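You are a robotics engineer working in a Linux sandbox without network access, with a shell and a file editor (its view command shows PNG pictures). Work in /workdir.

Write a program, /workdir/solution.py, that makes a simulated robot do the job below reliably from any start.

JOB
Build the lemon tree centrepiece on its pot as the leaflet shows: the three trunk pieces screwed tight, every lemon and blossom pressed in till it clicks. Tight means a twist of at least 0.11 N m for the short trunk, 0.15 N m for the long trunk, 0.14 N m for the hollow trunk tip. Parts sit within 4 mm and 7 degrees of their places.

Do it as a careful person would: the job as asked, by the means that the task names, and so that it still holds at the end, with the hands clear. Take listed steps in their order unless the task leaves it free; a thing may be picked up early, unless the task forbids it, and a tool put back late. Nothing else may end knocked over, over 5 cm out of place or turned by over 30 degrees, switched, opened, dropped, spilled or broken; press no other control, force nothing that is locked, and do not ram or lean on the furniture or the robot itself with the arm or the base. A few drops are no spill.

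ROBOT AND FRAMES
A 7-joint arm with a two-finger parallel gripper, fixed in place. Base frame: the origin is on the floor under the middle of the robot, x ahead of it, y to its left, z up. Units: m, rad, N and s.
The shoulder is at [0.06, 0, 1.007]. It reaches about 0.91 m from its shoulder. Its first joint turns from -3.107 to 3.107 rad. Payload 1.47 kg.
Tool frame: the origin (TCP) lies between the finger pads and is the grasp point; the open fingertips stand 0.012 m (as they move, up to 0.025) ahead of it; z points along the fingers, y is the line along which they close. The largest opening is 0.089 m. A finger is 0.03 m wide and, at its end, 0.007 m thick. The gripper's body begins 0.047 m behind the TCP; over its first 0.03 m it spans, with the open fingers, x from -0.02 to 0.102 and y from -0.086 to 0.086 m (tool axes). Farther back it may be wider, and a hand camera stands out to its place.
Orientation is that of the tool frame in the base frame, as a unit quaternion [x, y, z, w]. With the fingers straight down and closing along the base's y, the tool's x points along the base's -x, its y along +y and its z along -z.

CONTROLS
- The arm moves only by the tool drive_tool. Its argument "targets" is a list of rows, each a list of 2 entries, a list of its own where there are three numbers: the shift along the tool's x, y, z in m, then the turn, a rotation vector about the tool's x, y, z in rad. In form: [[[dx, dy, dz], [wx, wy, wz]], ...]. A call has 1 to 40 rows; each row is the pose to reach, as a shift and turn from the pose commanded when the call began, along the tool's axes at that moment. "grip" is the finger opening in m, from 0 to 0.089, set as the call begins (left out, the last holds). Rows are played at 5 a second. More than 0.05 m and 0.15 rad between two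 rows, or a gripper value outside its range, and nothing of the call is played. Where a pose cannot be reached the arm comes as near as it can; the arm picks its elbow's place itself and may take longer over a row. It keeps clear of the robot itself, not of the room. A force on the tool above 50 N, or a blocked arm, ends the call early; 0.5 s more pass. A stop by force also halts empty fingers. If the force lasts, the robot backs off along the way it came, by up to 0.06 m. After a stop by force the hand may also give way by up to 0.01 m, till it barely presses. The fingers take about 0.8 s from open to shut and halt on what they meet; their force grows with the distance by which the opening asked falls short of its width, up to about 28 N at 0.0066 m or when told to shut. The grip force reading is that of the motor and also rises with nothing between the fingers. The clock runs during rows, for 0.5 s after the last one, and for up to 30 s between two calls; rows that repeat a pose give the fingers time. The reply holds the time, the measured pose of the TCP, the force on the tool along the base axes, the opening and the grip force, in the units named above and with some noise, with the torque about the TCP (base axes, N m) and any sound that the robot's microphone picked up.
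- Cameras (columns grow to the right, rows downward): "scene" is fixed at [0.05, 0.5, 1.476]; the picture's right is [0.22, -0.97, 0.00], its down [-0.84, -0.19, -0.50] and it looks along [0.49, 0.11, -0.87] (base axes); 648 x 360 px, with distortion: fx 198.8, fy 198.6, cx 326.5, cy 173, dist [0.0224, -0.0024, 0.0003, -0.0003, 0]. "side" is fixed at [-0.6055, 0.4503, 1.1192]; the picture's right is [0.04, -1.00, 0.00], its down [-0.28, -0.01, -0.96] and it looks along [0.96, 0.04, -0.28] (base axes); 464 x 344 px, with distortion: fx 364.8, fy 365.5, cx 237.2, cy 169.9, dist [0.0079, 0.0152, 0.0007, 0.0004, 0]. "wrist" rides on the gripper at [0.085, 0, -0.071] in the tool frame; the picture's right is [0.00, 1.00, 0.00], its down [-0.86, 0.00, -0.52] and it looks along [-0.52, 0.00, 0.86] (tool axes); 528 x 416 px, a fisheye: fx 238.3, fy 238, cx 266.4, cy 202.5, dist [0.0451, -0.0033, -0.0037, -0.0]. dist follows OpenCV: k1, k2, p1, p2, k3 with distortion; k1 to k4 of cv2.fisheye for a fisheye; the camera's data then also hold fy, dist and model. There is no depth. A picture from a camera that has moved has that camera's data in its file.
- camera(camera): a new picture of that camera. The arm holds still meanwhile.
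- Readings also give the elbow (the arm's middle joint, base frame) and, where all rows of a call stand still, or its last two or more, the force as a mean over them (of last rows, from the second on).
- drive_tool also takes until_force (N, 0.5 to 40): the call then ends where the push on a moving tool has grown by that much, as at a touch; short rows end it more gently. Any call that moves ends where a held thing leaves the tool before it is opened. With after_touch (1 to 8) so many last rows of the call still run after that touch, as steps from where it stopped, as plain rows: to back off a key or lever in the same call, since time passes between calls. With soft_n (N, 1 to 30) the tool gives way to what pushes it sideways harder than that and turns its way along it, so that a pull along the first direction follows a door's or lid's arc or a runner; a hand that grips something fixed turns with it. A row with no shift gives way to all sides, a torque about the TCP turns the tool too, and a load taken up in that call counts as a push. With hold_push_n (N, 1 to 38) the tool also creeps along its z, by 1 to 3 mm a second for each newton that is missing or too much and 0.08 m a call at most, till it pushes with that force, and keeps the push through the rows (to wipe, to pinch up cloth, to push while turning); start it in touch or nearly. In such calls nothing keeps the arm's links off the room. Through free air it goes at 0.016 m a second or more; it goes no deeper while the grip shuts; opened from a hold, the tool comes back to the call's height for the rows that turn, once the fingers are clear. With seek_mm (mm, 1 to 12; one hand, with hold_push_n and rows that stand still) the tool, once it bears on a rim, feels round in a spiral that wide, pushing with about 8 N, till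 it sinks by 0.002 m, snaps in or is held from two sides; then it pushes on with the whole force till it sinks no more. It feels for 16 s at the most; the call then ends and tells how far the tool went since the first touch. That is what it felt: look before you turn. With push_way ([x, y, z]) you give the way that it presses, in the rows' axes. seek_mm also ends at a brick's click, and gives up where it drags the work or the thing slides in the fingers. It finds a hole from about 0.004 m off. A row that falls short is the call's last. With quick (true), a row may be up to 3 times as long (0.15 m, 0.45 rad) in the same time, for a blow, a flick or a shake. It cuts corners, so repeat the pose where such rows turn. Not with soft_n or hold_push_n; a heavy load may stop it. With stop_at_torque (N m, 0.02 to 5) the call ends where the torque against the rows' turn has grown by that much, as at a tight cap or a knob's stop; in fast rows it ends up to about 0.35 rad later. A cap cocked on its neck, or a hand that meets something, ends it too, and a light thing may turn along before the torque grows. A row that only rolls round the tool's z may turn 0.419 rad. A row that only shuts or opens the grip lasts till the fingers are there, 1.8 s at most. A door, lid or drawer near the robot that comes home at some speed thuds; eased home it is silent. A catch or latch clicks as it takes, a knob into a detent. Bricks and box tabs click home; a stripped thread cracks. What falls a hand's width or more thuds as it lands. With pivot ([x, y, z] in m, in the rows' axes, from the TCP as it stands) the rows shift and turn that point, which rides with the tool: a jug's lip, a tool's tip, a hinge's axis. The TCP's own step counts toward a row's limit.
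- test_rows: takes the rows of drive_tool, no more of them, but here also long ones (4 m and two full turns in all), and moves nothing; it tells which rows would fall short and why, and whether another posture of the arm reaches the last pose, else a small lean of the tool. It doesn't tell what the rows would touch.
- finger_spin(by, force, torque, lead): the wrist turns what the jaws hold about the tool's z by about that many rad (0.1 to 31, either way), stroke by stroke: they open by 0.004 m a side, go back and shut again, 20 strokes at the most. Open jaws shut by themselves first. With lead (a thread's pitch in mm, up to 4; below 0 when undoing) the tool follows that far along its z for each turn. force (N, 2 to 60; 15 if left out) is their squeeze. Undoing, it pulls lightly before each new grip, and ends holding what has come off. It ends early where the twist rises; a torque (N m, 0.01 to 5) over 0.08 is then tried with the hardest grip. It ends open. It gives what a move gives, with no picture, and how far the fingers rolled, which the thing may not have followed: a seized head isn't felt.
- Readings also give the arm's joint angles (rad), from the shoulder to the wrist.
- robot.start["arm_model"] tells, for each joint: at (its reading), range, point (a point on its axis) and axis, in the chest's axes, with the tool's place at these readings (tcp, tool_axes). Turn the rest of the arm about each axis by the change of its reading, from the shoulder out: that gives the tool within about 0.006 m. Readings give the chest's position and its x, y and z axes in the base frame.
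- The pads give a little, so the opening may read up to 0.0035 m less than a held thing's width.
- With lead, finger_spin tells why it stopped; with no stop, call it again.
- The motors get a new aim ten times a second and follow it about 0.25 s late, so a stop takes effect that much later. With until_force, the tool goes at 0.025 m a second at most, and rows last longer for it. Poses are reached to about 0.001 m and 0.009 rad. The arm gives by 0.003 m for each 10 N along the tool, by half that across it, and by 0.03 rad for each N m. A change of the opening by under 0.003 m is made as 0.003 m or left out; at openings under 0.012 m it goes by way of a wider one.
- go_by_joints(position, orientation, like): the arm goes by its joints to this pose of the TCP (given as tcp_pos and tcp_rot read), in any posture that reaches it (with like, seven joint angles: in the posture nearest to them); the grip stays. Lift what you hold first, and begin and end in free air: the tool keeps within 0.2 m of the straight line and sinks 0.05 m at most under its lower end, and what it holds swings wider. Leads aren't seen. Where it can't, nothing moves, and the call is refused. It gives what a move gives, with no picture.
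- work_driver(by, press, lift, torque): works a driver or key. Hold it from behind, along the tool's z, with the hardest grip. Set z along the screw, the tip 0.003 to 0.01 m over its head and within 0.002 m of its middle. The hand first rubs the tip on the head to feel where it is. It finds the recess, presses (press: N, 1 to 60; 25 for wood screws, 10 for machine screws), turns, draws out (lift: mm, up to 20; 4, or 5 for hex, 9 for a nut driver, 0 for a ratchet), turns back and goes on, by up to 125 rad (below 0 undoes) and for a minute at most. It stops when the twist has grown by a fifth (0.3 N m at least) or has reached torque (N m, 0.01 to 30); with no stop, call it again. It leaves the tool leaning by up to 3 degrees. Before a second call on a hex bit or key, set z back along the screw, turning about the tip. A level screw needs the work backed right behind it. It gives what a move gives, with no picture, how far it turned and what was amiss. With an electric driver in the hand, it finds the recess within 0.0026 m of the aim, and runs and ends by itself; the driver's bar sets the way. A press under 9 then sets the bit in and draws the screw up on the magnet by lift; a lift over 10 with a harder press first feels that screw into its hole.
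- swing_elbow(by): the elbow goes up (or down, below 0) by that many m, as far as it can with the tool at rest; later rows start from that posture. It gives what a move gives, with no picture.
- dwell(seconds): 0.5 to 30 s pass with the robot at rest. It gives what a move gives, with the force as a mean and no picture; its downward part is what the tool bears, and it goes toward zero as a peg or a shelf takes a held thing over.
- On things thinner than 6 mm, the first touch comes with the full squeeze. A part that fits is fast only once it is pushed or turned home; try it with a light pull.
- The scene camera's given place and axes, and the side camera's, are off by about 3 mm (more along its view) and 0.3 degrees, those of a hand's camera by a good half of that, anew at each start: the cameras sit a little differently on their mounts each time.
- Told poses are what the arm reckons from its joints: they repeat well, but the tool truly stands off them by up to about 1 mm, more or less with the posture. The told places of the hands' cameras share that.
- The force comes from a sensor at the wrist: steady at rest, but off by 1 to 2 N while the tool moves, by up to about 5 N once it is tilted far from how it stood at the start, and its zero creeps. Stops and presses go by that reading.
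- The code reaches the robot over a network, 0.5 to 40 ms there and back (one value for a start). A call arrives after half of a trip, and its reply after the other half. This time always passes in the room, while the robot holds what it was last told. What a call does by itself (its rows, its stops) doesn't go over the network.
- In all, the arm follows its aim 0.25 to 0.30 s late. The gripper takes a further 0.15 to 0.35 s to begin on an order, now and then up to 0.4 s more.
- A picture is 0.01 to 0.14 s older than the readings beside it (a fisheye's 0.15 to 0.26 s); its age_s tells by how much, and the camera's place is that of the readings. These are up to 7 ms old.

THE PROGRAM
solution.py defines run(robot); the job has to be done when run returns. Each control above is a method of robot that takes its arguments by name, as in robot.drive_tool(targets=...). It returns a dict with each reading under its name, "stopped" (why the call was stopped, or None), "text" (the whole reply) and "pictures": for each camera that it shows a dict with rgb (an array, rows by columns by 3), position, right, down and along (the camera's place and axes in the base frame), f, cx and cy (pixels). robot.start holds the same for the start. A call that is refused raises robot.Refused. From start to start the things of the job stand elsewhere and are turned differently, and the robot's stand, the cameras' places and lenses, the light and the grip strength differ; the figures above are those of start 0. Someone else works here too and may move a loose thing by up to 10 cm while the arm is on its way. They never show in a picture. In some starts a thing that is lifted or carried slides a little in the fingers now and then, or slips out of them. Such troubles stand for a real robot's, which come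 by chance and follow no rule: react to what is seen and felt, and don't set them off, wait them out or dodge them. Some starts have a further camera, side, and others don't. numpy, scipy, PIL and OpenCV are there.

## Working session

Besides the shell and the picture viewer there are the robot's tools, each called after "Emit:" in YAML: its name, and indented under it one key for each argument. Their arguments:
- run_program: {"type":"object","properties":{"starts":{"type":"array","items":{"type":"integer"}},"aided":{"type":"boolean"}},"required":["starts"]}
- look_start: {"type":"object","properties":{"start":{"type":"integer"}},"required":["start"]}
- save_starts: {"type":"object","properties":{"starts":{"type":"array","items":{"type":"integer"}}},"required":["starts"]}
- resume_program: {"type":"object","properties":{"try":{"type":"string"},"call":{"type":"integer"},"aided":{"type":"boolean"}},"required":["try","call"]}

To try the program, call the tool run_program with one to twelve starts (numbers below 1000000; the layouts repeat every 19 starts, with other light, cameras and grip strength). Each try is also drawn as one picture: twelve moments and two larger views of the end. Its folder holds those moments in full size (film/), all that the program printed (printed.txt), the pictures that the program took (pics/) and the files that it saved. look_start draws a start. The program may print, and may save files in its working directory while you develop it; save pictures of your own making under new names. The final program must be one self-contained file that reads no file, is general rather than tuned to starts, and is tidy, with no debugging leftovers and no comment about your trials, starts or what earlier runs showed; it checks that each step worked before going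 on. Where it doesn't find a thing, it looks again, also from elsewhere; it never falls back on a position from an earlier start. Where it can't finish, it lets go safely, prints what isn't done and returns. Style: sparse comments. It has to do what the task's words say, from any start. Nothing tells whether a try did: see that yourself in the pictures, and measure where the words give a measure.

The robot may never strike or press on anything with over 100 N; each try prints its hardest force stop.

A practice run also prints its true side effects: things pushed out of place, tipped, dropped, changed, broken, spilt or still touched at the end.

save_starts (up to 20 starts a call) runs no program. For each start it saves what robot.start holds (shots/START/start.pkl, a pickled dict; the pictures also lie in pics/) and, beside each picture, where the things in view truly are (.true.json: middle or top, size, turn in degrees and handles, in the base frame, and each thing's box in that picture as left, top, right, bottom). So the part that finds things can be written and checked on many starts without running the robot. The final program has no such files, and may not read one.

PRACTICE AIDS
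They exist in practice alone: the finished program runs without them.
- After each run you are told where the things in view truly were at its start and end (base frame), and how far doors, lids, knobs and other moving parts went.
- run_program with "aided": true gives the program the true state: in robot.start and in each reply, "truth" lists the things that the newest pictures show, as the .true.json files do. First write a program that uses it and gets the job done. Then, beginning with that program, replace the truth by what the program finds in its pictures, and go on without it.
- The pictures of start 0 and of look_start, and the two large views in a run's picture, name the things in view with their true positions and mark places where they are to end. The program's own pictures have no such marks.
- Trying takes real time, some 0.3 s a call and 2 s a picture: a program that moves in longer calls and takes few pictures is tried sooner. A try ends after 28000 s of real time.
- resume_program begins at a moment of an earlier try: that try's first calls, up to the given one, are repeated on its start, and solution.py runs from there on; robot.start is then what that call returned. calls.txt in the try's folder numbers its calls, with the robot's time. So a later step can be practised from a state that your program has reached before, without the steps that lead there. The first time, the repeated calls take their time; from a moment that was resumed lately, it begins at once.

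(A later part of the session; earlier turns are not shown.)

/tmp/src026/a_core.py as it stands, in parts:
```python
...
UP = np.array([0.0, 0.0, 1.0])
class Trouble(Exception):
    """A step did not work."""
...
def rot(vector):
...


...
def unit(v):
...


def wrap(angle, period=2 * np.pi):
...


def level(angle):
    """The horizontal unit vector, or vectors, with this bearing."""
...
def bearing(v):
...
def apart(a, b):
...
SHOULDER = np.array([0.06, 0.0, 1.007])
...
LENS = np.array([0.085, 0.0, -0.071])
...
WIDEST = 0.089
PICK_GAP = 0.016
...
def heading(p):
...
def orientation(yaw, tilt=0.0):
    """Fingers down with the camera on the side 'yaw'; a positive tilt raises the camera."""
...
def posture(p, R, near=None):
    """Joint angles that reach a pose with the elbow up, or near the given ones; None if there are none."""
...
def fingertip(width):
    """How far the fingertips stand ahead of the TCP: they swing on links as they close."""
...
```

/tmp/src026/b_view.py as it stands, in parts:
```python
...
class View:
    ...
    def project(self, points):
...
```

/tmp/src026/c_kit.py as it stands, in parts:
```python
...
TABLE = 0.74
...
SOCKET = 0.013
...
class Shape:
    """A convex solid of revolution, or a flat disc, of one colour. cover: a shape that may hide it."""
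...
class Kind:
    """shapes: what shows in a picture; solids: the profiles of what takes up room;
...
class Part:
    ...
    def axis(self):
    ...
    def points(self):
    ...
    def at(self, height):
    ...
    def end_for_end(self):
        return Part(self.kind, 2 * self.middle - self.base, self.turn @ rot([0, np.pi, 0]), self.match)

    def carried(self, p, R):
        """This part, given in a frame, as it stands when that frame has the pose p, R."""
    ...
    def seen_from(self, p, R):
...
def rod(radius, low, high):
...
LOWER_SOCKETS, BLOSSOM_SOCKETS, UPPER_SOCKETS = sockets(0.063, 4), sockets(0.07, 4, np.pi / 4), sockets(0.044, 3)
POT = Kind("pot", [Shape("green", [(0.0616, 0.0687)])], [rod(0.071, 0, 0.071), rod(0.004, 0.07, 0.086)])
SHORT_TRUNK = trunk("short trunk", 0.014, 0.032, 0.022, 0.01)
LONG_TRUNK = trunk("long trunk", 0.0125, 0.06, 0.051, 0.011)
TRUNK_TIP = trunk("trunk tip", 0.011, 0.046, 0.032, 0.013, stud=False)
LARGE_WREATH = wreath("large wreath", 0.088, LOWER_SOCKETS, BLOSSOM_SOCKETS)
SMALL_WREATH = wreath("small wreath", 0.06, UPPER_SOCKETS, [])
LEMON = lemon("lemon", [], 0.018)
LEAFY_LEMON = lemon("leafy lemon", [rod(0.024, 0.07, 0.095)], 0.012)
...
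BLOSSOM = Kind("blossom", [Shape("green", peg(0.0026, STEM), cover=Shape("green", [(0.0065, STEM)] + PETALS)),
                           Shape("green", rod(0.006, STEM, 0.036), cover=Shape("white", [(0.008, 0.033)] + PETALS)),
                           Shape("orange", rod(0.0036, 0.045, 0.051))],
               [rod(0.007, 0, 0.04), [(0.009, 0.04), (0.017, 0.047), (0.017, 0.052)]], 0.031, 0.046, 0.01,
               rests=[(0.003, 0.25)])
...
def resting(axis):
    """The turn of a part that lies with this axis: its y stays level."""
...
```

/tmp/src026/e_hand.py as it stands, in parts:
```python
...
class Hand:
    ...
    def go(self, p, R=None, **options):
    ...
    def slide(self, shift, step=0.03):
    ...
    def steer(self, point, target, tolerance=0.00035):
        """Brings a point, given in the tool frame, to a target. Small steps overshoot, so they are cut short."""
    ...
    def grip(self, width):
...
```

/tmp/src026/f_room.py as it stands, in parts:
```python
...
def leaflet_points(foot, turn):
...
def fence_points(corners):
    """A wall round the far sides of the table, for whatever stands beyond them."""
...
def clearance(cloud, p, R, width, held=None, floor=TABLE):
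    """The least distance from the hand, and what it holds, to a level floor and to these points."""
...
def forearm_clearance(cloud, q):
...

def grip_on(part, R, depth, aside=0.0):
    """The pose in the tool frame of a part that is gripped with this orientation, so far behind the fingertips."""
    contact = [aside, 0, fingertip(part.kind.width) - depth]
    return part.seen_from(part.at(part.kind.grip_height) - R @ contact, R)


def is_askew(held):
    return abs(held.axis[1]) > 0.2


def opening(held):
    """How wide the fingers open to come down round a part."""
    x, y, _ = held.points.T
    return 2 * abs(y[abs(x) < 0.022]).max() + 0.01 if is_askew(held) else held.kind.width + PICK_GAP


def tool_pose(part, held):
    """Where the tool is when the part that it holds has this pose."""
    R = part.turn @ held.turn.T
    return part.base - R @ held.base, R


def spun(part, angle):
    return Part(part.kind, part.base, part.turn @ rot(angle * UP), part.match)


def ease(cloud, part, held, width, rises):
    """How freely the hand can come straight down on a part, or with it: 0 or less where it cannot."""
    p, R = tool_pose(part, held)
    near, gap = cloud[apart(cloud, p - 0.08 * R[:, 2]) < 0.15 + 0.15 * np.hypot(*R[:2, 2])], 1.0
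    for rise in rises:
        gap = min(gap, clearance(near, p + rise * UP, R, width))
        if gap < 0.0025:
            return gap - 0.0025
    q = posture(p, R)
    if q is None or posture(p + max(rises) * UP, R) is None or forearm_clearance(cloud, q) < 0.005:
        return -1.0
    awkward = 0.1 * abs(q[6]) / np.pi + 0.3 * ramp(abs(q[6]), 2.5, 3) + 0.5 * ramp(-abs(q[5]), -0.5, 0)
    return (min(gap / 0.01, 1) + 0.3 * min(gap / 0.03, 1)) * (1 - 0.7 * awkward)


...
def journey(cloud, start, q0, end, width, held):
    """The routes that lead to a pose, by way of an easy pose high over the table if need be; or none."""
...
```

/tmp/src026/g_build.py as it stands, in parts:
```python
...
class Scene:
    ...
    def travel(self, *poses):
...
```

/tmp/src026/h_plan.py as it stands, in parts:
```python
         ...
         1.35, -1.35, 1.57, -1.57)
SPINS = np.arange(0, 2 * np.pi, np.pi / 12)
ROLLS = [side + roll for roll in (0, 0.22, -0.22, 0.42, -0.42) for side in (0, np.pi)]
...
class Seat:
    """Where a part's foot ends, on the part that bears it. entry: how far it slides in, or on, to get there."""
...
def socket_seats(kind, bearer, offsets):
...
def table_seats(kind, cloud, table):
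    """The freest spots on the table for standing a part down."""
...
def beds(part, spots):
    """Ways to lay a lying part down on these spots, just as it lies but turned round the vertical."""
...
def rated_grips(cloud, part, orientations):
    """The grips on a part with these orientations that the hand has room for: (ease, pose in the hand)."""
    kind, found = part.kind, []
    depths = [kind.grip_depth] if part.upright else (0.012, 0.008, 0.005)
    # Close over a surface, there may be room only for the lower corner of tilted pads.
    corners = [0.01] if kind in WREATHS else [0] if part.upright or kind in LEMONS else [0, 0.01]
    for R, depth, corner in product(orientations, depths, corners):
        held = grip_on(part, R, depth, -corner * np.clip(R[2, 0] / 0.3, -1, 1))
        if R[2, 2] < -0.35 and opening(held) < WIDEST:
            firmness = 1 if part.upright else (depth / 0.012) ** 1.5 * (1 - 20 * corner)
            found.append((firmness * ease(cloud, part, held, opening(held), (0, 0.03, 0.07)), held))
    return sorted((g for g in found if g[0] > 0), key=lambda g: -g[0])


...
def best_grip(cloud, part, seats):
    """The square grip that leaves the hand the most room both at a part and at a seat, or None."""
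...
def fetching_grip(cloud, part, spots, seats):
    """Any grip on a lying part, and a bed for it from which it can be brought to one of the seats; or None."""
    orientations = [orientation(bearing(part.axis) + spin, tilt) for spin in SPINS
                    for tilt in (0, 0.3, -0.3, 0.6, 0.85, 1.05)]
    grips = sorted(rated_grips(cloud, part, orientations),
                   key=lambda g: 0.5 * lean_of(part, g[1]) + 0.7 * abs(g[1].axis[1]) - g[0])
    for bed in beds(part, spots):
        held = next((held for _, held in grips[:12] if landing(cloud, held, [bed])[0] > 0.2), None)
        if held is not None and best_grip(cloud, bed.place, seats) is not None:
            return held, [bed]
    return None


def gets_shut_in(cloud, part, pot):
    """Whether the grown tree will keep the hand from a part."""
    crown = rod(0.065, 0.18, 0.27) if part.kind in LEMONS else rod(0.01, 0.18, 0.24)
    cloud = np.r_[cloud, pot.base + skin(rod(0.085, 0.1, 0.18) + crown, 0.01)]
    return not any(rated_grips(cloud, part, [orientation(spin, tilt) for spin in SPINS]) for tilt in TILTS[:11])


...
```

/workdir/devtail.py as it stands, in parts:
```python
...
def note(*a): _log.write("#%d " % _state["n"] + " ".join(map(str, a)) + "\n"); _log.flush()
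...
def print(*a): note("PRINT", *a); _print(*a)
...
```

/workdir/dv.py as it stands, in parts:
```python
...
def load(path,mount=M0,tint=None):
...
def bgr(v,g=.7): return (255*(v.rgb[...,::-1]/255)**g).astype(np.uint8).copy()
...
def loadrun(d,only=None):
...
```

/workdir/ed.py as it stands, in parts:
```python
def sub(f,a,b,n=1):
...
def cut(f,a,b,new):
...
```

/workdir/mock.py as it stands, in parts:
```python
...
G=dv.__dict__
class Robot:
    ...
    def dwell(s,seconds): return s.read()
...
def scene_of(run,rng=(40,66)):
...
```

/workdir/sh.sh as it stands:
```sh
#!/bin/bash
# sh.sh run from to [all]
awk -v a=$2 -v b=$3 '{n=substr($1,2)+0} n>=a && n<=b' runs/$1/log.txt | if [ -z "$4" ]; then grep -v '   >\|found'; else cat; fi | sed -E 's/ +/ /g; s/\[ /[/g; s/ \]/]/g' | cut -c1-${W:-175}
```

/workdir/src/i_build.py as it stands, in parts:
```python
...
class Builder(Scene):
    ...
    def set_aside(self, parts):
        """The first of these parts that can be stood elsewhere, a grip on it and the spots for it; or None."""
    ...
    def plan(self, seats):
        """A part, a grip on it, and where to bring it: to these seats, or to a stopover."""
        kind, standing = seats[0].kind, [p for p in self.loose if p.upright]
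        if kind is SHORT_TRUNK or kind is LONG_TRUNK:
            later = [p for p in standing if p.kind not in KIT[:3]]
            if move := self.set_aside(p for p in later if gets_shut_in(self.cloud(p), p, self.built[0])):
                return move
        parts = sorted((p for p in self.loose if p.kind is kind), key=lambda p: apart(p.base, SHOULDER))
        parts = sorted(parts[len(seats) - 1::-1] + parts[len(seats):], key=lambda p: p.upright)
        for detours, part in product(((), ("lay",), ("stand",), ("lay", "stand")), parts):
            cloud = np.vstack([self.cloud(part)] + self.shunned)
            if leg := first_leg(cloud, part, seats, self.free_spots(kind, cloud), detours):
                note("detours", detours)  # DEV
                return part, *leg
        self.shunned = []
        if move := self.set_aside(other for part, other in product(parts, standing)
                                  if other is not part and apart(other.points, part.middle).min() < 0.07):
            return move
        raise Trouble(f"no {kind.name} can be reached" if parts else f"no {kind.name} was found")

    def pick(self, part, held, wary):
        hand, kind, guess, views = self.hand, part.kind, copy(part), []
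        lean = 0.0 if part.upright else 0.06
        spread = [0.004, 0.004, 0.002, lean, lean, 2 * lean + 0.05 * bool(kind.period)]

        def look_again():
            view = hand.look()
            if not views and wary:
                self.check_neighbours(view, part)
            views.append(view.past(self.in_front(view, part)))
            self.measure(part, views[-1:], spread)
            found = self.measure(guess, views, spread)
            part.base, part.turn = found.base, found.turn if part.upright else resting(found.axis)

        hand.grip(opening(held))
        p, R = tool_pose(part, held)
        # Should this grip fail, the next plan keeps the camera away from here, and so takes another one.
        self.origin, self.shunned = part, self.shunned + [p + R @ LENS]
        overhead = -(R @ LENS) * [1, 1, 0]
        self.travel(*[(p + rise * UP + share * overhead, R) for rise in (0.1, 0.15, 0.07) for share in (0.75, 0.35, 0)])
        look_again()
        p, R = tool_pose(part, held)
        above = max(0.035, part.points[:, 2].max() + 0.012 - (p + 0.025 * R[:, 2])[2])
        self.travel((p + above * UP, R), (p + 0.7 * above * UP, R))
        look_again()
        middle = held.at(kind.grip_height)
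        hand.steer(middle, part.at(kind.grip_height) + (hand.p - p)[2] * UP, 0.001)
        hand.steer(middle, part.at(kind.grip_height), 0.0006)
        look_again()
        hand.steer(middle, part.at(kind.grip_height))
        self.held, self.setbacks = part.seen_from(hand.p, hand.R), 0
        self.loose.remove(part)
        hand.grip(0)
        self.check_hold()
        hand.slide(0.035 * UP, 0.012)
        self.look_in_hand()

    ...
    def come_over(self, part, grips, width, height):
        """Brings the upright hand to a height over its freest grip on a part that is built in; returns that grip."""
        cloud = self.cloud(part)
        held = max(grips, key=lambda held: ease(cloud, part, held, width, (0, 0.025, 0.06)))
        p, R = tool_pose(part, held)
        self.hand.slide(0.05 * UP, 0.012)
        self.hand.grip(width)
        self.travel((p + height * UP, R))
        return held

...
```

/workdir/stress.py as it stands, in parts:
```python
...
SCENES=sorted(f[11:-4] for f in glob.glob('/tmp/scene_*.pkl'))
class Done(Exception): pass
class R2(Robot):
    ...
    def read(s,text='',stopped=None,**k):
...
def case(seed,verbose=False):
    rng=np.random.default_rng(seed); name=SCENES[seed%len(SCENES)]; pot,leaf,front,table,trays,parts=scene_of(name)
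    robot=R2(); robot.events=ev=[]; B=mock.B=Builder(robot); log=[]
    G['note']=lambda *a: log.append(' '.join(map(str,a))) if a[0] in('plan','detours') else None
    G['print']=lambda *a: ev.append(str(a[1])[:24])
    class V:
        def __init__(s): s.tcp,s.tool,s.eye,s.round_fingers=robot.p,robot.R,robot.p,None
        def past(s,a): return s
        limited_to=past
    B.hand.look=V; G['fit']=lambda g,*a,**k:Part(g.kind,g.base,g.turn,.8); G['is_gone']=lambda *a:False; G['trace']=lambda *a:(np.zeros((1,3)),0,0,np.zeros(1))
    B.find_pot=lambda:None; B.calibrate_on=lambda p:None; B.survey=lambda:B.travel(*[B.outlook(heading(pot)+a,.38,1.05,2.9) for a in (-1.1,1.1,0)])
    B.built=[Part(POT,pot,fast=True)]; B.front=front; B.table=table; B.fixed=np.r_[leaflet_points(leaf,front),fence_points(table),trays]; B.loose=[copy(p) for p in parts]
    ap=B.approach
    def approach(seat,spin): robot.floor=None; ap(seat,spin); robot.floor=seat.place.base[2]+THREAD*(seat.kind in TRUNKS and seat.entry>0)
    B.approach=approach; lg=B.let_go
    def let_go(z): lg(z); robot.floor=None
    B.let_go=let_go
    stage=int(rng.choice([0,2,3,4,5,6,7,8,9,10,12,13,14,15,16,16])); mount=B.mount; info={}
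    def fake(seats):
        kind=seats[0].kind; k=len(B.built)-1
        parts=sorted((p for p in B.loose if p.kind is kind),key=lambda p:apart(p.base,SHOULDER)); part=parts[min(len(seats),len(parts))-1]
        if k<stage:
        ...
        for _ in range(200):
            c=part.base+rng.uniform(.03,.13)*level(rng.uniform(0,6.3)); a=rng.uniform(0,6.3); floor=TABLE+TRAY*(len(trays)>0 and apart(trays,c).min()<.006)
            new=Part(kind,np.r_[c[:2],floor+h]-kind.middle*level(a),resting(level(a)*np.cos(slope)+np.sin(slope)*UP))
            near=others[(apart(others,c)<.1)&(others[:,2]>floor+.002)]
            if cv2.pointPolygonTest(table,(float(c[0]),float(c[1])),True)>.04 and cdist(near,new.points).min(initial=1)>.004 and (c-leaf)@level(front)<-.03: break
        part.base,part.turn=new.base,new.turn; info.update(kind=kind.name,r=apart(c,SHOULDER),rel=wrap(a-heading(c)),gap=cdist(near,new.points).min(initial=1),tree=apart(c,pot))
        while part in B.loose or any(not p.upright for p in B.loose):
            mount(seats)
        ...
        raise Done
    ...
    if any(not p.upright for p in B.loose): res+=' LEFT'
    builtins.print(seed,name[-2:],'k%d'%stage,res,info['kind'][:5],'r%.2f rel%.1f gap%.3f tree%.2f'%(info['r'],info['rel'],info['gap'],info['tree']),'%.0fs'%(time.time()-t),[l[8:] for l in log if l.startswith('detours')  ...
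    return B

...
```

```bash
cd /workdir && cat > /tmp/d73.py <<'EOF'
import sys; sys.path.insert(0,'/workdir')
from mock import *
pot,leaf,front,table,trays,parts=scene_of('026_start73')
print(pot,leaf,front,table)
G['note']=print
fixed=np.r_[leaflet_points(leaf,front),fence_points(table),trays]
tree=[Part(POT,pot),Part(LARGE_WREATH,pot+.102*UP),Part(LONG_TRUNK,pot+.132*UP),Part(SMALL_WREATH,pot+.192*UP,rot(.5*UP)),Part(TRUNK_TIP,pot+.222*UP)]
tree+=[s.place for s in socket_seats(LEMON,tree[1],LOWER_SOCKETS)+socket_seats(BLOSSOM,tree[1],BLOSSOM_SOCKETS)+socket_seats(LEMON,tree[3],UPPER_SOCKETS)]
cloud=np.concatenate([fixed]+[p.points for p in tree])
seats=[Seat(LEAFY_LEMON,tree[4],(0.046-SOCKET)*UP,SOCKET)]
part=Part(LEAFY_LEMON,np.array([0.6671,-0.108,0.7594]),resting(unit(np.array([-0.7663,0.6381,0.0747]))))
held=best_grip(cloud,part,seats)
for P in (part,Part(LEAFY_LEMON,np.array([0.6694,-0.1093,0.7599]),rot([0,0,.0114])@part.turn)):
    p,R=tool_pose(P,held); print(p,R[:,2],R[:,0])
    above=max(0.035, P.points[:, 2].max() + 0.012 - (p + 0.025 * R[:, 2])[2])
    for r in (0,.7*above,above,.1):
        q=posture(p+r*UP,R); print(r,q,None if q is None else forearm_clearance(np.r_[cloud,P.points],q),clearance(cloud,p+r*UP,R,.063),clearance(P.points,p+r*UP,R,.063))
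t=time.time()
for bed in beds(part,table_seats(LEAFY_LEMON,np.r_[cloud, np.linspace(pot, pot + 0.3 * level(heading(pot)), 60)],table)):
    best_grip(cloud,bed.place,seats)
print(time.time()-t)
EOF
python3 /tmp/d73.py
```

```text
[0.6145 0.1599 0.7387] [0.7945 0.3949 0.74  ] 0.04075127621030886 [[ 0.3625  0.7599]
 [ 0.3625 -0.4401]
 [ 1.0675 -0.4401]
 [ 1.0675  0.7599]]
plan leafy lemon [ 0.6671 -0.108   0.7594] score 0.24 tilt 0.75 entry 0.013
[ 0.6276 -0.0751  0.7708] [ 0.5216 -0.4343 -0.7344] [ 0.5644 -0.4699  0.6787]
0 [-0.0817  0.504   0.      2.0889 -1.7991  0.412   2.2956] 0.03704666720589013 0.005798819816856926 0.004422397050893291
0.034944373729903985 [-0.0856  0.4139  0.      2.1251 -1.6798  0.4011  2.1622] 0.044608744196309585 0.03309961080877162 0.013338085635314668
0.04992053389986284 [-0.0865  0.3763  0.      2.1388 -1.6242  0.3986  2.1011] 0.04831711753252006 0.0375676959246919 0.022563486443437798
0.1 [-0.0847  0.2562  0.      2.1746 -1.4237  0.4036  1.885 ] 0.05791836515389044 0.051110936924957585 0.06552567829457666
[ 0.6295 -0.0769  0.7713] [ 0.5265 -0.4283 -0.7344] [ 0.5697 -0.4635  0.6787]
0 [-0.0891  0.5069  0.      2.0823 -1.8122  0.4019  2.2925] 0.03913521736585758 0.006298819816856982 0.004422397050893333
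0.034944373729903985 [-0.0934  0.4169  0.      2.1189 -1.6911  0.3899  2.1574] 0.04634621525793131 0.03546380405931085 0.013338085635314707
0.04992053389986284 [-0.0944  0.3794  0.      2.1328 -1.6346  0.3871  2.0954] 0.05002946594722332 0.04004570484749836 0.022563486443437777
0.1 [-0.093   0.2595  0.      2.1696 -1.4302  0.3911  1.8758] 0.059778988478874945 0.052975756328935183 0.06552567829457666
plan leafy lemon [ 0.6678 -0.1081  0.7594] score 0.23 tilt 0.75 entry 0.013
plan leafy lemon [ 0.674  -0.0641  0.7594] score 0.23 tilt 0.75 entry 0.013
plan leafy lemon [ 0.6424 -0.1232  0.7594] score 0.28 tilt 1.20 entry 0.013
plan leafy lemon [ 0.6538 -0.0425  0.7594] score 0.28 tilt 0.75 entry 0.013
plan leafy lemon [ 0.6062 -0.1136  0.7594] score 0.26 tilt 1.20 entry 0.013
plan leafy lemon [ 0.6163 -0.0418  0.7594] score 0.28 tilt 0.75 entry 0.013
plan leafy lemon [ 0.6766 -0.2277  0.7594] score 0.25 tilt 1.20 entry 0.013
plan leafy lemon [ 0.6905 -0.1856  0.7594] score 0.25 tilt 1.20 entry 0.013
plan leafy lemon [ 0.6489 -0.2381  0.7594] score 0.28 tilt 0.75 entry 0.013
plan leafy lemon [ 0.6746 -0.1607  0.7594] score 0.28 tilt 0.75 entry 0.013
plan leafy lemon [ 0.6151 -0.2221  0.7594] score 0.26 tilt 1.20 entry 0.013
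plan leafy lemon [ 0.6378 -0.1533  0.7594] score 0.26 tilt 1.20 entry 0.013
plan leafy lemon [ 0.7563 -0.0361  0.7594] score 0.30 tilt 1.20 entry 0.013
plan leafy lemon [0.7572 0.0083 0.7594] score 0.30 tilt 1.20 entry 0.013
plan leafy lemon [ 0.733  -0.0542  0.7594] score 0.20 tilt 1.35 entry 0.013
plan leafy lemon [0.7346 0.0273 0.7594] score 0.29 tilt 0.75 entry 0.013
plan leafy lemon [ 0.6959 -0.049   0.7594] score 0.26 tilt 1.20 entry 0.013
plan leafy lemon [0.6973 0.0235 0.7594] score 0.26 tilt 1.20 entry 0.013
57.77194833755493
```

```bash
cd /workdir && ./sh.sh 026_start73 1459 1465 all | cut -c1-140; sed -n '1,3p;1462,1466p' runs/026_start73/calls.txt | cut -c1-300; sed -i '/^t=time.time/,$d' /tmp/d73.py; cat >> /tmp/d73.py <<'EOF'
meta={m[0]:m for m in pickle.load(open('/workdir/runs/026_start73/meta.pkl','rb'))}
_,p0,R0,w,*_=meta[1464]; q0=posture(p0,R0); print(p0,q0,w)
cl=np.r_[cloud,P.points]
print([len(journey(cl,(p0,R0),q0,(p+a*UP,R),w,None)) for a in (above,.7*above)])
print(clearance(cl,p0,R0,w), clearance(cl,p+above*UP,R,w), forearm_clearance(cl,q0))
EOF
python3 /tmp/d73.py | tail -3
```

```text
#1459 round 12 1 1 [('leafy lemon', array([667.1, -108. , 759.4]), np.float32(0.75))]
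#1459 found leafy lemon [0.6671 -0.108 0.7594] 0.75 [-0.7663 0.6381 0.0747]
#1459 plan leafy lemon [0.6671 -0.108 0.7594] score 0.24 tilt 0.75 entry 0.013
#1459 detours ()
#1460 > drive 0.063 t2140 [633.7 -80.7 872.4] M [-0.3 -0. 0.5] Tz -0.01 w 0.0623 
#1461 > drive t2143 [618.8 -68.8 870.3] F [0. 0.1 0.5] Tz -0.04 w 0.0623 
#1462 > go_by t2144 [619.4 -68. 870.9] F [-0.2 -0.1 0.8] Tz 0.0 w 0.0623 
#1464 measure leafy lemon [2.3 -1.3 0.4] [4.4 -1.1 11.4] 0.83 [0.6694 -0.1093 0.7599] 
#1464 measure leafy lemon [2.3 -1.3 0.4] [4.4 -1.1 11.4] 0.83 [0.6694 -0.1093 0.7599] 
#1464 PRINT Setback: there is no free way
#1465 > drive t2147 [619.5 -68.7 910.9] F [-0.3 -0.2 0.4] Tz 0.0 w 0.0623 
1 6.9 s go_by_joints
2 8.2 s dwell
3 8.3 s camera
1462 2144.4 s go_by_joints
1463 2145.7 s dwell
1464 2145.8 s camera
1465 2147.1 s drive_tool
1466 2155.6 s drive_tool
[ 0.6191 -0.068   0.8705] [-0.0711  0.2326  0.      2.2062 -1.4475  0.4083  1.9177] 0.0623
[1, 1]
0.04869527770343124 0.022243678289961526 0.05651391184741007
```

```bash
cd /workdir && cat > solution.py <<'EOF'
def run(robot):
    print(robot.dwell(seconds=0.5)["text"])
EOF
```

```text
(no output)
```

Emit:
resume_program:
  try: "026_start73"
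  call: 1463

```text
start 73: the program ran to its end; ended at 2147 s after 1 calls; force stops 0; side effects: none; picture: runs/027_start73/film.png
truly, at the start (base frame, m): large leaf wreath middle [0.749, -0.122, 0.755], turned -5.0 degrees; small leaf wreath middle [0.658, 0.372, 0.755], turned 26.0 degrees; short trunk middle [0.662, 0.051, 0.779], turned -170.0 degrees; long trunk middle [0.565, -0.109, 0.793], turned -57.0 degrees; hollow trunk tip middle [0.579, 0.048, 0.763], turned 21.0 degrees; lemon pick middle [0.699, 0.547, 0.777], turned 126.0 degrees; lemon pick middle [0.405, 0.483, 0.777], turned -126.0 degrees; lemon pick middle [0.54, 0.674, 0.777], turned 71.0 degrees; lemon pick middle [0.485, 0.156, 0.777], turned 100.0 degrees; lemon pick middle [0.527, 0.482, 0.783], turned -90.0 degrees; lemon pick middle [0.448, 0.64, 0.777], turned 41.0 degrees; lemon pick middle [0.473, 0.03, 0.777], turned 58.0 degrees; blossom pick middle [0.484, -0.076, 0.765], turned -30.0 degrees; blossom pick middle [0.477, -0.32, 0.765], turned 167.0 degrees; blossom pick middle [0.511, -0.232, 0.765], turned -178.0 degrees; blossom pick middle [0.604, -0.016, 0.765], turned -93.0 degrees
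truly, at the end (base frame, m): large leaf wreath middle [0.614, 0.16, 0.857], turned -1.0 degrees; small leaf wreath middle [0.615, 0.16, 0.947], turned 29.0 degrees; long trunk middle [0.614, 0.16, 0.925], turned -49.0 degrees; hollow trunk tip middle [0.614, 0.16, 0.985], turned 163.0 degrees; lemon pick middle [0.636, 0.122, 0.971], turned -160.0 degrees; lemon pick middle [0.615, 0.224, 0.881], turned 113.0 degrees; lemon pick middle [0.571, 0.16, 0.971], turned 11.0 degrees; lemon pick middle [0.613, 0.097, 0.881], turned -127.0 degrees; lemon pick middle [0.677, 0.159, 0.881], turned -135.0 degrees; lemon pick middle [0.637, 0.198, 0.971], turned -170.0 degrees; lemon pick middle [0.551, 0.161, 0.881], turned -138.0 degrees; blossom pick middle [0.564, 0.111, 0.87], turned -166.0 degrees; blossom pick middle [0.663, 0.11, 0.87], turned 77.0 degrees; blossom pick middle [0.565, 0.21, 0.87], turned 77.0 degrees; blossom pick middle [0.664, 0.209, 0.87], turned 86.0 degrees; leafy lemon topper middle [0.633, -0.083, 0.763], turned -11.0 degrees
time_s: 2146.8
tcp_pos: [0.6194, -0.0677, 0.8707]
tcp_rot: [0.875, -0.315, 0.345, 0.123]
force: [0.1, -0.2, 0.6]
mean force: [-0.13, -0.09, 0.66]
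ft_torque: [0.05, 0.06, 0.0]
width: 0.0623
grasp_force: 0.0
joint angles: [-0.051, 0.234, -0.023, 2.204, -1.443, 0.405, 1.916]
elbow: [0.1789, -0.007, 1.2801]
chest position: [-0.0, -0.0001, 1.0071]
chest axes: [[1.0, 0.0, 0.0], [0.0, 1.0, 0.0], [0.0, 0.0, 1.0]]
```

```bash
cd /workdir && grep -h 'leaflet' runs/026_start73/log.txt | head -2; cat >> /tmp/d73.py <<'EOF'
q0=np.array([-0.051, 0.234, -0.023, 2.204, -1.443, 0.405, 1.916]); g=np.random.default_rng(0)
P=Part(LEAFY_LEMON,np.array([0.6694,-0.1093,0.7599]),resting(rot([.0044,-.0011,.0114])@part.axis))
for i in range(12):
    p,R=tool_pose(P,held); R=rot(g.normal(0,.004,3))@R; cl=np.r_[cloud,P.points]
    print([len(journey(cl,(p0,R0),q0,(p+a*UP,R),w,None)) for a in (above,.7*above)],posture(p+above*UP,R))
EOF
python3 /tmp/d73.py | tail -12
```

```text
#76 leaflet [0.7945 0.3949 0.74  ] 0.04069618498450786 0.6584221
[1, 1] [-0.0964  0.379   0.      2.1328 -1.6345  0.3829  2.0921]
[1, 1] [-0.0959  0.379   0.      2.133  -1.6374  0.3839  2.0967]
[1, 1] [-0.0967  0.3792  0.      2.1319 -1.6143  0.3822  2.0775]
[1, 1] [-0.0928  0.3793  0.      2.1331 -1.639   0.3909  2.0988]
[1, 1] [-0.0888  0.3799  0.      2.1326 -1.6302  0.3997  2.0945]
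[1, 1] [-0.0933  0.3793  0.      2.1329 -1.6355  0.3897  2.0972]
[1, 1] [-0.0957  0.3792  0.      2.1321 -1.6177  0.3842  2.0777]
[1, 1] [-0.0984  0.3788  0.      2.1329 -1.6366  0.3783  2.0969]
[1, 1] [-0.0959  0.3792  0.      2.1324 -1.6239  0.3839  2.0879]
[1, 1] [-0.0937  0.3793  0.      2.133  -1.6376  0.3889  2.0967]
[1, 1] [-0.093   0.3794  0.      2.1328 -1.6332  0.3905  2.0937]
[1, 1] [-0.0967  0.379   0.      2.1326 -1.6286  0.382   2.0875]
```

```bash
cd /workdir && cat > /tmp/pot.py <<'EOF'
import sys; sys.path.insert(0,'/workdir')
from dv import *
d='/workdir/runs/026_start75'
V=list(loadrun(d,(0,130)).values())
pot=np.array([0.564,0.0105,0.74])
ims=[]
for v in V:
    e=v.eye-pot-.035*UP; el=np.degrees(np.arctan2(e[2],np.hypot(*e[:2]))); c=v.project(pot+.035*UP)
    if el<45 and 90<c[0]<440 and 70<c[1]<330 and np.linalg.norm(e)<.48:
        h=60;sc=5; x,y=c.astype(int); im=cv2.resize(bgr(v)[y-h:y+h,x-h:x+h],None,fx=sc,fy=sc,interpolation=cv2.INTER_CUBIC)
        for r,z,col in ((.0706,.069,(0,0,255)),(.05,0,(255,0,0)),(.06,0,(0,255,0)),(.0635,.025,(255,0,255))):
            for q in v.project(pot+r*level(np.linspace(0,6.28,60))+z*UP): cv2.circle(im,tuple(((q-[x-h,y-h]+.5)*sc).astype(int).tolist()),1,col,-1)
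        ims.append((el,im))
ims.sort(key=lambda a:a[0]); print([round(a[0]) for a in ims])
cv2.imwrite('v/a.png',np.hstack([a[1] for a in ims[:2]]))
EOF
python3 /tmp/pot.py
```

```text
[17, 18, 26, 33]
```

View /workdir/v/a.png

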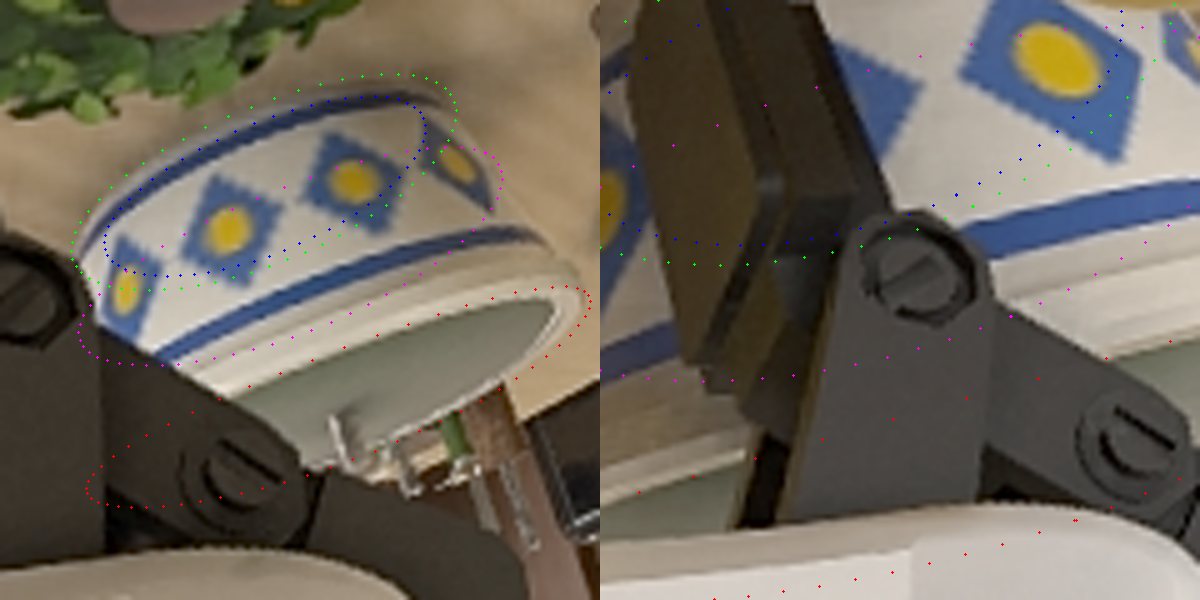

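```bash
cd /workdir && cat > /tmp/e4.py <<'EOF'
import sys; sys.path.insert(0,'/workdir')
from ed import *
sub('c_kit.py','''        return Part(self.kind, 2 * self.middle - self.base, self.turn @ rot([0, np.pi, 0]), self.match)''','''        return Part(self.kind, 2 * self.middle - self.base, resting(-self.axis), self.match)''')
sub('c_kit.py','''POT = Kind("pot", [Shape("green", [(0.0616, 0.0687)])], [rod(0.071, 0, 0.071), rod(0.004, 0.07, 0.086)])''','''POT = Kind("pot", [Shape("green", [(0.0616, 0.0687)])],
           [[(0.058, 0)] + rod(0.071, 0.056, 0.071), rod(0.004, 0.07, 0.086)])''')
cut('f_room.py','def grip_on(','def tool_pose(','''def is_askew(held):
    return abs(held.axis[1]) > 0.2


def span(held, half_width):
    """From where to where a part lies across the way of fingers this wide."""
    x, y, z = held.points.T
    y = y[(abs(x) < half_width) & (z < fingertip(0) + 0.004)]
    return y.min(), y.max()


def opening(held):
    """How wide the fingers open to come round a part."""
    return 2 * np.abs(span(held, 0.02)).max() + 0.009 if is_askew(held) else held.kind.width + PICK_GAP


def grip_on(part, R, depth, aside=0.0):
    """The pose in the tool frame of a part that is gripped with this orientation, so far behind the fingertips."""
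    contact = [aside, 0, fingertip(part.kind.width) - depth]
    held = part.seen_from(part.at(part.kind.grip_height) - R @ contact, R)
    if is_askew(held):
        low, high = span(held, 0.015)
        held.base += [0, -(low + high) / 2, fingertip(min(high - low, WIDEST)) - fingertip(part.kind.width)]
    return held


''')
cut('f_room.py','def ease(','    awkward = ','''def way_in(part, R):
    """The direction from which the hand comes: from above, or along its fingers if the part lies."""
    return UP if part.upright else -R[:, 2]


def ease(cloud, part, held, width):
    """How freely the hand can come to a part, or with it: 0 or less where it cannot."""
    p, R = tool_pose(part, held)
    way = way_in(part, R)
    places = [p + s * way for s in (0, 0.025, 0.06)] + [p + 0.06 * way + 0.04 * UP] * (not part.upright)
    near, gap = cloud[apart(cloud, p - 0.08 * R[:, 2]) < 0.15 + 0.2 * np.hypot(*R[:2, 2])], 1.0
    for place in places:
        gap = min(gap, clearance(near, place, R, width))
        if gap < 0.0025:
            return gap - 0.0025
    q = posture(p, R)
    outward = 0.005 * unit(p - 0.247 * R[:, 2] - SHOULDER)
    if q is None or forearm_clearance(cloud, q) < 0.005 or any(posture(s + outward, R) is None for s in places[::2]):
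        return -1.0
''')
sub('h_plan.py','ease(cloud, part, held, opening(held), (0, 0.03, 0.07))','ease(cloud, part, held, opening(held))')
sub('h_plan.py','held, width, (0, 0.025, 0.06))','held, width)')
sub('i_build.py','held, width, (0, 0.025, 0.06))','held, width)')
sub('h_plan.py','for tilt in (0, 0.3, -0.3, 0.6, 0.85, 1.05)]','for tilt in (0, 0.3, -0.3, -0.45, 0.6, -0.6, 0.85, 1.05, 1.2)]')
cut('i_build.py','        overhead = -(R @ LENS) * [1, 1, 0]\n        self.travel(*[(p + rise','        look_again()\n        hand.steer(middle, part.at(kind.grip_height))','''        way, overhead = way_in(part, R), -(R @ LENS) * [1, 1, 0]
        self.travel(*[(p + 0.06 * way + rise * UP + share * overhead, R)
                      for rise in (0.04, 0.09, 0.01) for share in (0.75, 0.35, 0)])
        look_again()
        p, R = tool_pose(part, held)
        gap = max(0.035, ((part.points - p - 0.025 * R[:, 2]) @ way).max() + 0.012)
        self.travel(*[(p + s * way, R) for s in (gap, 0.06, 0.7 * gap)])
        look_again()
        middle = held.at(kind.grip_height)
        hand.steer(middle, part.at(kind.grip_height) + (hand.p - p) @ way * way, 0.001)
        hand.steer(middle, part.at(kind.grip_height), 0.0006)
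''')
sub('i_build.py','        hand.slide(0.035 * UP, 0.012)\n','        hand.slide((0.035 if part.upright else 0.06) * way, 0.012)\n')
EOF
python3 /tmp/e4.py && python3 - <<'EOF'
import re
s=open('/workdir/stress.py').read()
s=s.replace("G['fit']=lambda g,*a,**k:Part(g.kind,g.base,g.turn,.8);","G['fit']=lambda g,*a,**k:Part(g.kind,g.base+(0 if B.held is not None or g.fast or g.base[2]>.8 else rng.normal(0,.001,3)*[1,1,.3]),g.turn,.8);")
s=s.replace("c=part.base+rng.uniform(.03,.13)*level(rng.uniform(0,6.3)); a=rng.uniform(0,6.3);","""c=part.base+rng.uniform(.03,.13)*level(rng.uniform(0,6.3)); a=rng.uniform(0,6.3)
            if NEAR:
                az=heading(pot)+np.pi+rng.normal(0,1.2); c=pot+rng.choice([rng.uniform(.07,.095),rng.uniform(.095,.15)])*level(az)
                if rng.random()<.6: a=az+rng.choice([-1,1])*np.pi/2+rng.normal(0,.25)
            """).replace("\n             floor=","\n            floor=")
s=s.replace("cdist(near,new.points).min(initial=1)>.004","cdist(near,new.points).min(initial=1)>(.0015 if NEAR else .004) and apart(new.points,pot).min()>.06")
s=s.replace("tree=apart(c,pot))","tree=apart(c,pot),az=wrap(bearing(c-pot)-heading(pot)-np.pi),tan=abs(wrap(a-bearing(c-pot),np.pi)))")
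s=s.replace("'r%.2f rel%.1f gap%.3f tree%.2f'%(info['r'],info['rel'],info['gap'],info['tree'])","'r%.2f rel%.1f gap%.3f tree%.3f az%.1f tan%.1f'%(info['r'],info['rel'],info['gap'],info['tree'],info['az'],info['tan'])")
s=s.replace("class Done(","NEAR=int(os.environ.get('NEAR',0))\nclass Done(")
open('/workdir/stress.py','w').write(s)
EOF
export OMP_NUM_THREADS=1 OPENBLAS_NUM_THREADS=1; (NEAR=1 timeout 560 python3 stress.py 0 20 > /tmp/s1.txt 2>&1 &) ; NEAR=1 timeout 560 python3 stress.py 20 40 > /tmp/s2.txt 2>&1; sleep 5; cat /tmp/s1.txt /tmp/s2.txt | cut -c1-200
```

```text
0 21 k15 ok lemon r0.36 rel-0.1 gap0.035 tree0.128 az-0.6 tan0.7 1s [] ['1.57'] []
1 27 k8 ok bloss r0.52 rel-0.2 gap0.060 tree0.141 az1.1 tan1.5 14s ["('lay',)"] ['0.60', '0.75'] []
2 32 k15 ok lemon r0.55 rel0.6 gap0.002 tree0.088 az2.2 tan1.4 7s ["('lay',)"] ['0.75', '0.75'] []
3 38 k14 ok lemon r0.48 rel0.8 gap0.018 tree0.148 az-0.8 tan1.3 3s [] ['0.75'] []
4 39 k13 ok lemon r0.64 rel2.6 gap0.050 tree0.139 az-2.0 tan1.5 1s [] ['0.45'] []
5 41 k12 ok trunk r0.52 rel-2.7 gap0.037 tree0.117 az1.4 tan1.2 2s [] ['-0.90'] []
6 42 k8 ok bloss r0.57 rel-2.9 gap0.031 tree0.132 az-1.5 tan1.2 14s ["('lay',)"] ['0.60', '0.60'] []
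7 43 k16 FAIL no leafy lemon can be reached LEFT leafy r0.49 rel1.1 gap0.007 tree0.095 az-0.5 tan1.4 17s [] [] ['no leafy lemon can be re', 'no leafy lemon can be re', 'no leafy lemon can be re', 'no 
8 44 k13 ok lemon r0.54 rel-3.0 gap0.002 tree0.090 az1.8 tan1.4 9s ["('lay',)"] ['0.75', '0.75'] []
9 46 k7 ok bloss r0.56 rel-2.0 gap0.056 tree0.142 az1.4 tan0.5 6s [] ['0.60'] []
10 47 k14 ok lemon r0.41 rel-0.1 gap0.035 tree0.133 az-0.3 tan0.3 9s ["('lay',)"] ['0.75', '0.75'] []
11 48 k3 ok LEFT lemon r0.47 rel0.1 gap0.021 tree0.125 az-1.0 tan1.4 4s [] ['0.15', '0.15'] []
12 49 k10 ok bloss r0.59 rel-2.4 gap0.006 tree0.076 az1.9 tan1.3 8s ["('lay',)"] ['0.75', '0.75'] []
13 50 k16 ok leafy r0.55 rel0.4 gap0.038 tree0.129 az1.6 tan1.4 9s ["('lay',)"] ['0.75', '0.90'] []
14 73 k3 ok LEFT lemon r0.52 rel0.2 gap0.012 tree0.135 az-1.1 tan1.4 5s [] ['0.15', '0.30'] []
15 21 k16 ok leafy r0.34 rel-0.7 gap0.041 tree0.135 az0.5 tan1.3 5s [] ['1.57', '-1.57'] ['there is no free way']
16 27 k9 ok bloss r0.67 rel1.5 gap0.050 tree0.143 az2.2 tan0.9 11s ["('lay',)"] ['0.60', '0.60'] []
17 32 k13 ok lemon r0.58 rel1.7 gap0.029 tree0.119 az-2.3 tan1.0 2s [] ['0.75'] []
18 38 k16 ok leafy r0.44 rel-3.1 gap0.030 tree0.138 az0.0 tan0.0 2s [] ['0.90'] []
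19 39 k10 ok bloss r0.51 rel-0.5 gap0.009 tree0.088 az0.8 tan1.5 8s ["('lay',)"] ['0.75', '0.75'] []
20 41 k16 FAIL no leafy lemon can be reached LEFT leafy r0.63 rel-1.6 gap0.012 tree0.104 az-3.0 tan1.4 25s [] [] ['no leafy lemon can be re', 'no leafy lemon can be re', 'no leafy lemon can be re', 'n
21 42 k5 ok LEFT lemon r0.45 rel-1.4 gap0.017 tree0.118 az-0.1 tan1.4 2s [] ['0.15', '0.15'] []
22 43 k14 ok lemon r0.59 rel-2.2 gap0.005 tree0.095 az1.7 tan1.0 8s ["('lay',)"] ['0.90', '0.90'] []
23 44 k0 ok short r0.43 rel1.0 gap0.004 tree0.081 az-0.4 tan1.4 5s ["('lay',)"] ['1.05', '1.05'] []
24 46 k7 ok bloss r0.50 rel-1.8 gap0.003 tree0.084 az-0.4 tan1.3 16s ["('lay',)"] ['0.60', '0.60'] []
25 47 k9 ok bloss r0.45 rel1.6 gap0.009 tree0.079 az-0.2 tan1.3 11s ["('lay',)"] ['0.60', '0.60'] []
26 48 k15 ok lemon r0.42 rel-1.5 gap0.020 tree0.109 az0.4 tan1.1 1s [] ['0.75'] []
27 49 k0 ok short r0.51 rel2.5 gap0.016 tree0.096 az1.0 tan1.3 7s ["('lay',)"] ['1.05', '1.05'] []
28 50 k12 ok trunk r0.40 rel0.0 gap0.055 tree0.143 az0.3 tan0.5 10s ["('lay',)"] ['0.75', '0.75'] []
29 73 k16 ok leafy r0.46 rel1.6 gap0.032 tree0.139 az0.4 tan1.0 2s [] ['1.57'] []
30 21 k2 FAIL no long trunk can be reached LEFT long  r0.37 rel1.4 gap0.013 tree0.092 az-0.3 tan1.3 35s [] ['0.15', '0.15'] ['no long trunk can be rea', 'no long trunk can be rea', 'no long trunk can 
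31 27 k9 ok bloss r0.52 rel-0.7 gap0.026 tree0.098 az0.9 tan1.3 10s ["('lay',)"] ['0.60', '0.60'] []
32 32 k16 FAIL there is no free way leafy r0.44 rel1.4 gap0.003 tree0.094 az-0.8 tan0.8 8s ["('lay',)"] ['0.75'] ['there is no free way', 'short@[-0.3  0.3  0.   2.4 -0.2  0.  -3. ]', 'there is no fre
33 38 k16 ok leafy r0.46 rel1.7 gap0.015 tree0.147 az-0.6 tan0.7 2s [] ['0.90'] []
34 39 k2 FAIL no long trunk can be reached LEFT long  r0.49 rel-1.2 gap0.015 tree0.105 az0.6 tan1.2 31s [] ['0.15'] ['no long trunk can be rea', 'no long trunk can be rea', 'no long trunk can be rea',
35 41 k2 ok long  r0.52 rel0.4 gap0.003 tree0.099 az-1.3 tan1.2 13s ["('lay',)"] ['0.75', '0.75'] []
36 42 k7 ok bloss r0.48 rel1.5 gap0.006 tree0.086 az0.1 tan1.4 17s ["('lay',)"] ['0.60', '0.60'] []
37 43 k3 ok lemon r0.52 rel-2.9 gap0.023 tree0.149 az1.1 tan1.2 6s [] ['0.90'] []
38 44 k4 ok LEFT lemon r0.40 rel-2.1 gap0.017 tree0.111 az-0.3 tan1.5 3s [] ['0.15', '0.15'] []
39 46 k16 FAIL no leafy lemon can be reached LEFT leafy r0.57 rel-3.1 gap0.015 tree0.103 az-1.4 tan1.5 17s [] [] ['no leafy lemon can be re', 'no leafy lemon can be re', 'no leafy lemon can be re', 'n
```

```bash
cd /workdir && cat > /tmp/e5.py <<'EOF'
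import sys; sys.path.insert(0,'/workdir')
from ed import *
sub('h_plan.py','for tilt in (0, 0.3, -0.3, -0.45, 0.6, -0.6, 0.85, 1.05, 1.2)]','for tilt in LEANS]')
sub('h_plan.py','''[orientation(bearing(part.axis) + spin, tilt) for spin in SPINS
                    for tilt in LEANS]''','''[orientation(bearing(part.axis) + spin, tilt) for spin in SPINS for tilt in LEANS]''')
sub('h_plan.py','SPINS = np','LEANS = (0, 0.3, -0.3, -0.45, 0.6, -0.6, 0.85, 1.05, 1.2)\nSPINS = np')
sub('h_plan.py','''def gets_shut_in(''','''def shoving_way(cloud, part, table):
    """How to shove a lying part into the open: its pose before the shut fingers and their shift; or None."""
    low = cloud[(apart(cloud, part.middle) < 0.2) & (cloud[:, 2] < part.points[:, 2].max())]

    def room(shift):
        end = part.middle + shift
        free = all(cdist(part.points[::3] + share * shift, low).min(initial=1.0) > 0.005 for share in (0.4, 0.7, 1))
        inside = cv2.pointPolygonTest(table, end[:2].tolist(), True)
        return free * min(apart(cloud, end).min(), inside - 0.07) - 0.1 * abs(apart(end, SHOULDER) - 0.5)

    for shift in sorted((s for s in 0.11 * level(SPINS) if room(s) > 0), key=room, reverse=True):
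        behind = part.middle + (((part.points - part.middle) @ unit(shift)).min() - 0.022) * unit(shift)
        for tilt, side, skew in product(LEANS, (-0.5 * np.pi, 0.5 * np.pi), (0, -0.3, 0.3)):
            R = orientation(bearing(shift) + side + skew, tilt)
            p = behind - (fingertip(0) - 0.008) * R[:, 2]
            p[2] = max(p[2], TABLE + 0.005 + 0.015 * abs(R[2, 0]) - fingertip(0) * R[2, 2])
            held = part.seen_from(p, R)
            if ease(np.r_[cloud, part.points], part, held, 0) > 0 and all(
                    ease(cloud, held.carried(p + share * shift, R), held, 0) > 0 for share in (0.25, 0.5, 0.75, 1)):
                return held, shift
    return None


def gets_shut_in(''')
cut('i_build.py','        self.shunned = []\n        if move','    def pick(','''        shunned, self.shunned = self.shunned, []
        if move := self.set_aside(other for part, other in product(parts, standing)
                                  if other is not part and apart(other.points, part.middle).min() < 0.07):
            return move
        for part in parts:
            if not part.upright and not shunned and (way := shoving_way(self.cloud(part), part, self.table)):
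                self.shove(part, *way)
                raise Trouble(f"the {kind.name} lay shut in")
        raise Trouble(f"no {kind.name} can be reached" if parts else f"no {kind.name} was found")

    def shove(self, part, held, shift):
        hand, (p, R) = self.hand, tool_pose(part, held)
        note("shove", part.middle, shift, R[:, 2])  # DEV
        hand.grip(0)
        self.travel((p - 0.06 * R[:, 2], R))
        if not hand.go(p, step=0.005, until_force=4):
            hand.shift(shift, step=0.003, until_force=4)
        hand.slide(-0.06 * R[:, 2], 0.012)

''')
EOF
python3 /tmp/e5.py && python3 - <<'EOF'
s=open('/workdir/stress.py').read()
s=s.replace("    stage=int(","""    sh=B.shove
    def shove(part,held,shift): ev.append('SHOVE'); robot.floor=0; sh(part,held,shift); robot.floor=None; part.base=part.base+.9*shift
    B.shove=shove
    stage=int(""")
open('/workdir/stress.py','w').write(s)
EOF
export OMP_NUM_THREADS=1 OPENBLAS_NUM_THREADS=1; for i in 7 20 30 34 39 32; do NEAR=1 python3 stress.py $i $((i+1)) | cut -c1-260; done
```

```text
7 43 k16 ok leafy r0.49 rel1.1 gap0.007 tree0.095 az-0.5 tan1.4 13s ["('lay',)"] ['1.35', '1.35'] ['SHOVE', 'the leafy lemon lay shut']
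20 41 k16 FAIL no leafy lemon can be reached LEFT leafy r0.63 rel-1.6 gap0.012 tree0.104 az-3.0 tan1.4 29s [] [] ['no leafy lemon can be re', 'no leafy lemon can be re', 'no leafy lemon can be re', 'no leafy lemon can be re', 'no leafy lemon can be re', 'no le
30 21 k2 FAIL no long trunk can be reached LEFT long  r0.37 rel1.4 gap0.013 tree0.092 az-0.3 tan1.3 36s [] ['0.15', '0.15'] ['no long trunk can be rea', 'no long trunk can be rea', 'no long trunk can be rea', 'no long trunk can be rea', 'no long trunk can be r
34 39 k2 FAIL no long trunk can be reached LEFT long  r0.49 rel-1.2 gap0.015 tree0.105 az0.6 tan1.2 44s [] ['0.15'] ['no long trunk can be rea', 'no long trunk can be rea', 'no long trunk can be rea', 'no long trunk can be rea', 'no long trunk can be rea', 'no
39 46 k16 ok leafy r0.57 rel-3.1 gap0.015 tree0.103 az-1.4 tan1.5 6s [] ['1.35'] ['SHOVE', 'the leafy lemon lay shut']
32 32 k16 FAIL there is no free way leafy r0.44 rel1.4 gap0.003 tree0.094 az-0.8 tan0.8 9s ["('lay',)"] ['0.75'] ['there is no free way', 'short@[-0.3  0.3  0.   2.4 -0.2  0.  -3. ]', 'there is no free way', 'short@[-0.3  0.3  0.   2.4 -0.2  0.  -3. ]', 'there
```

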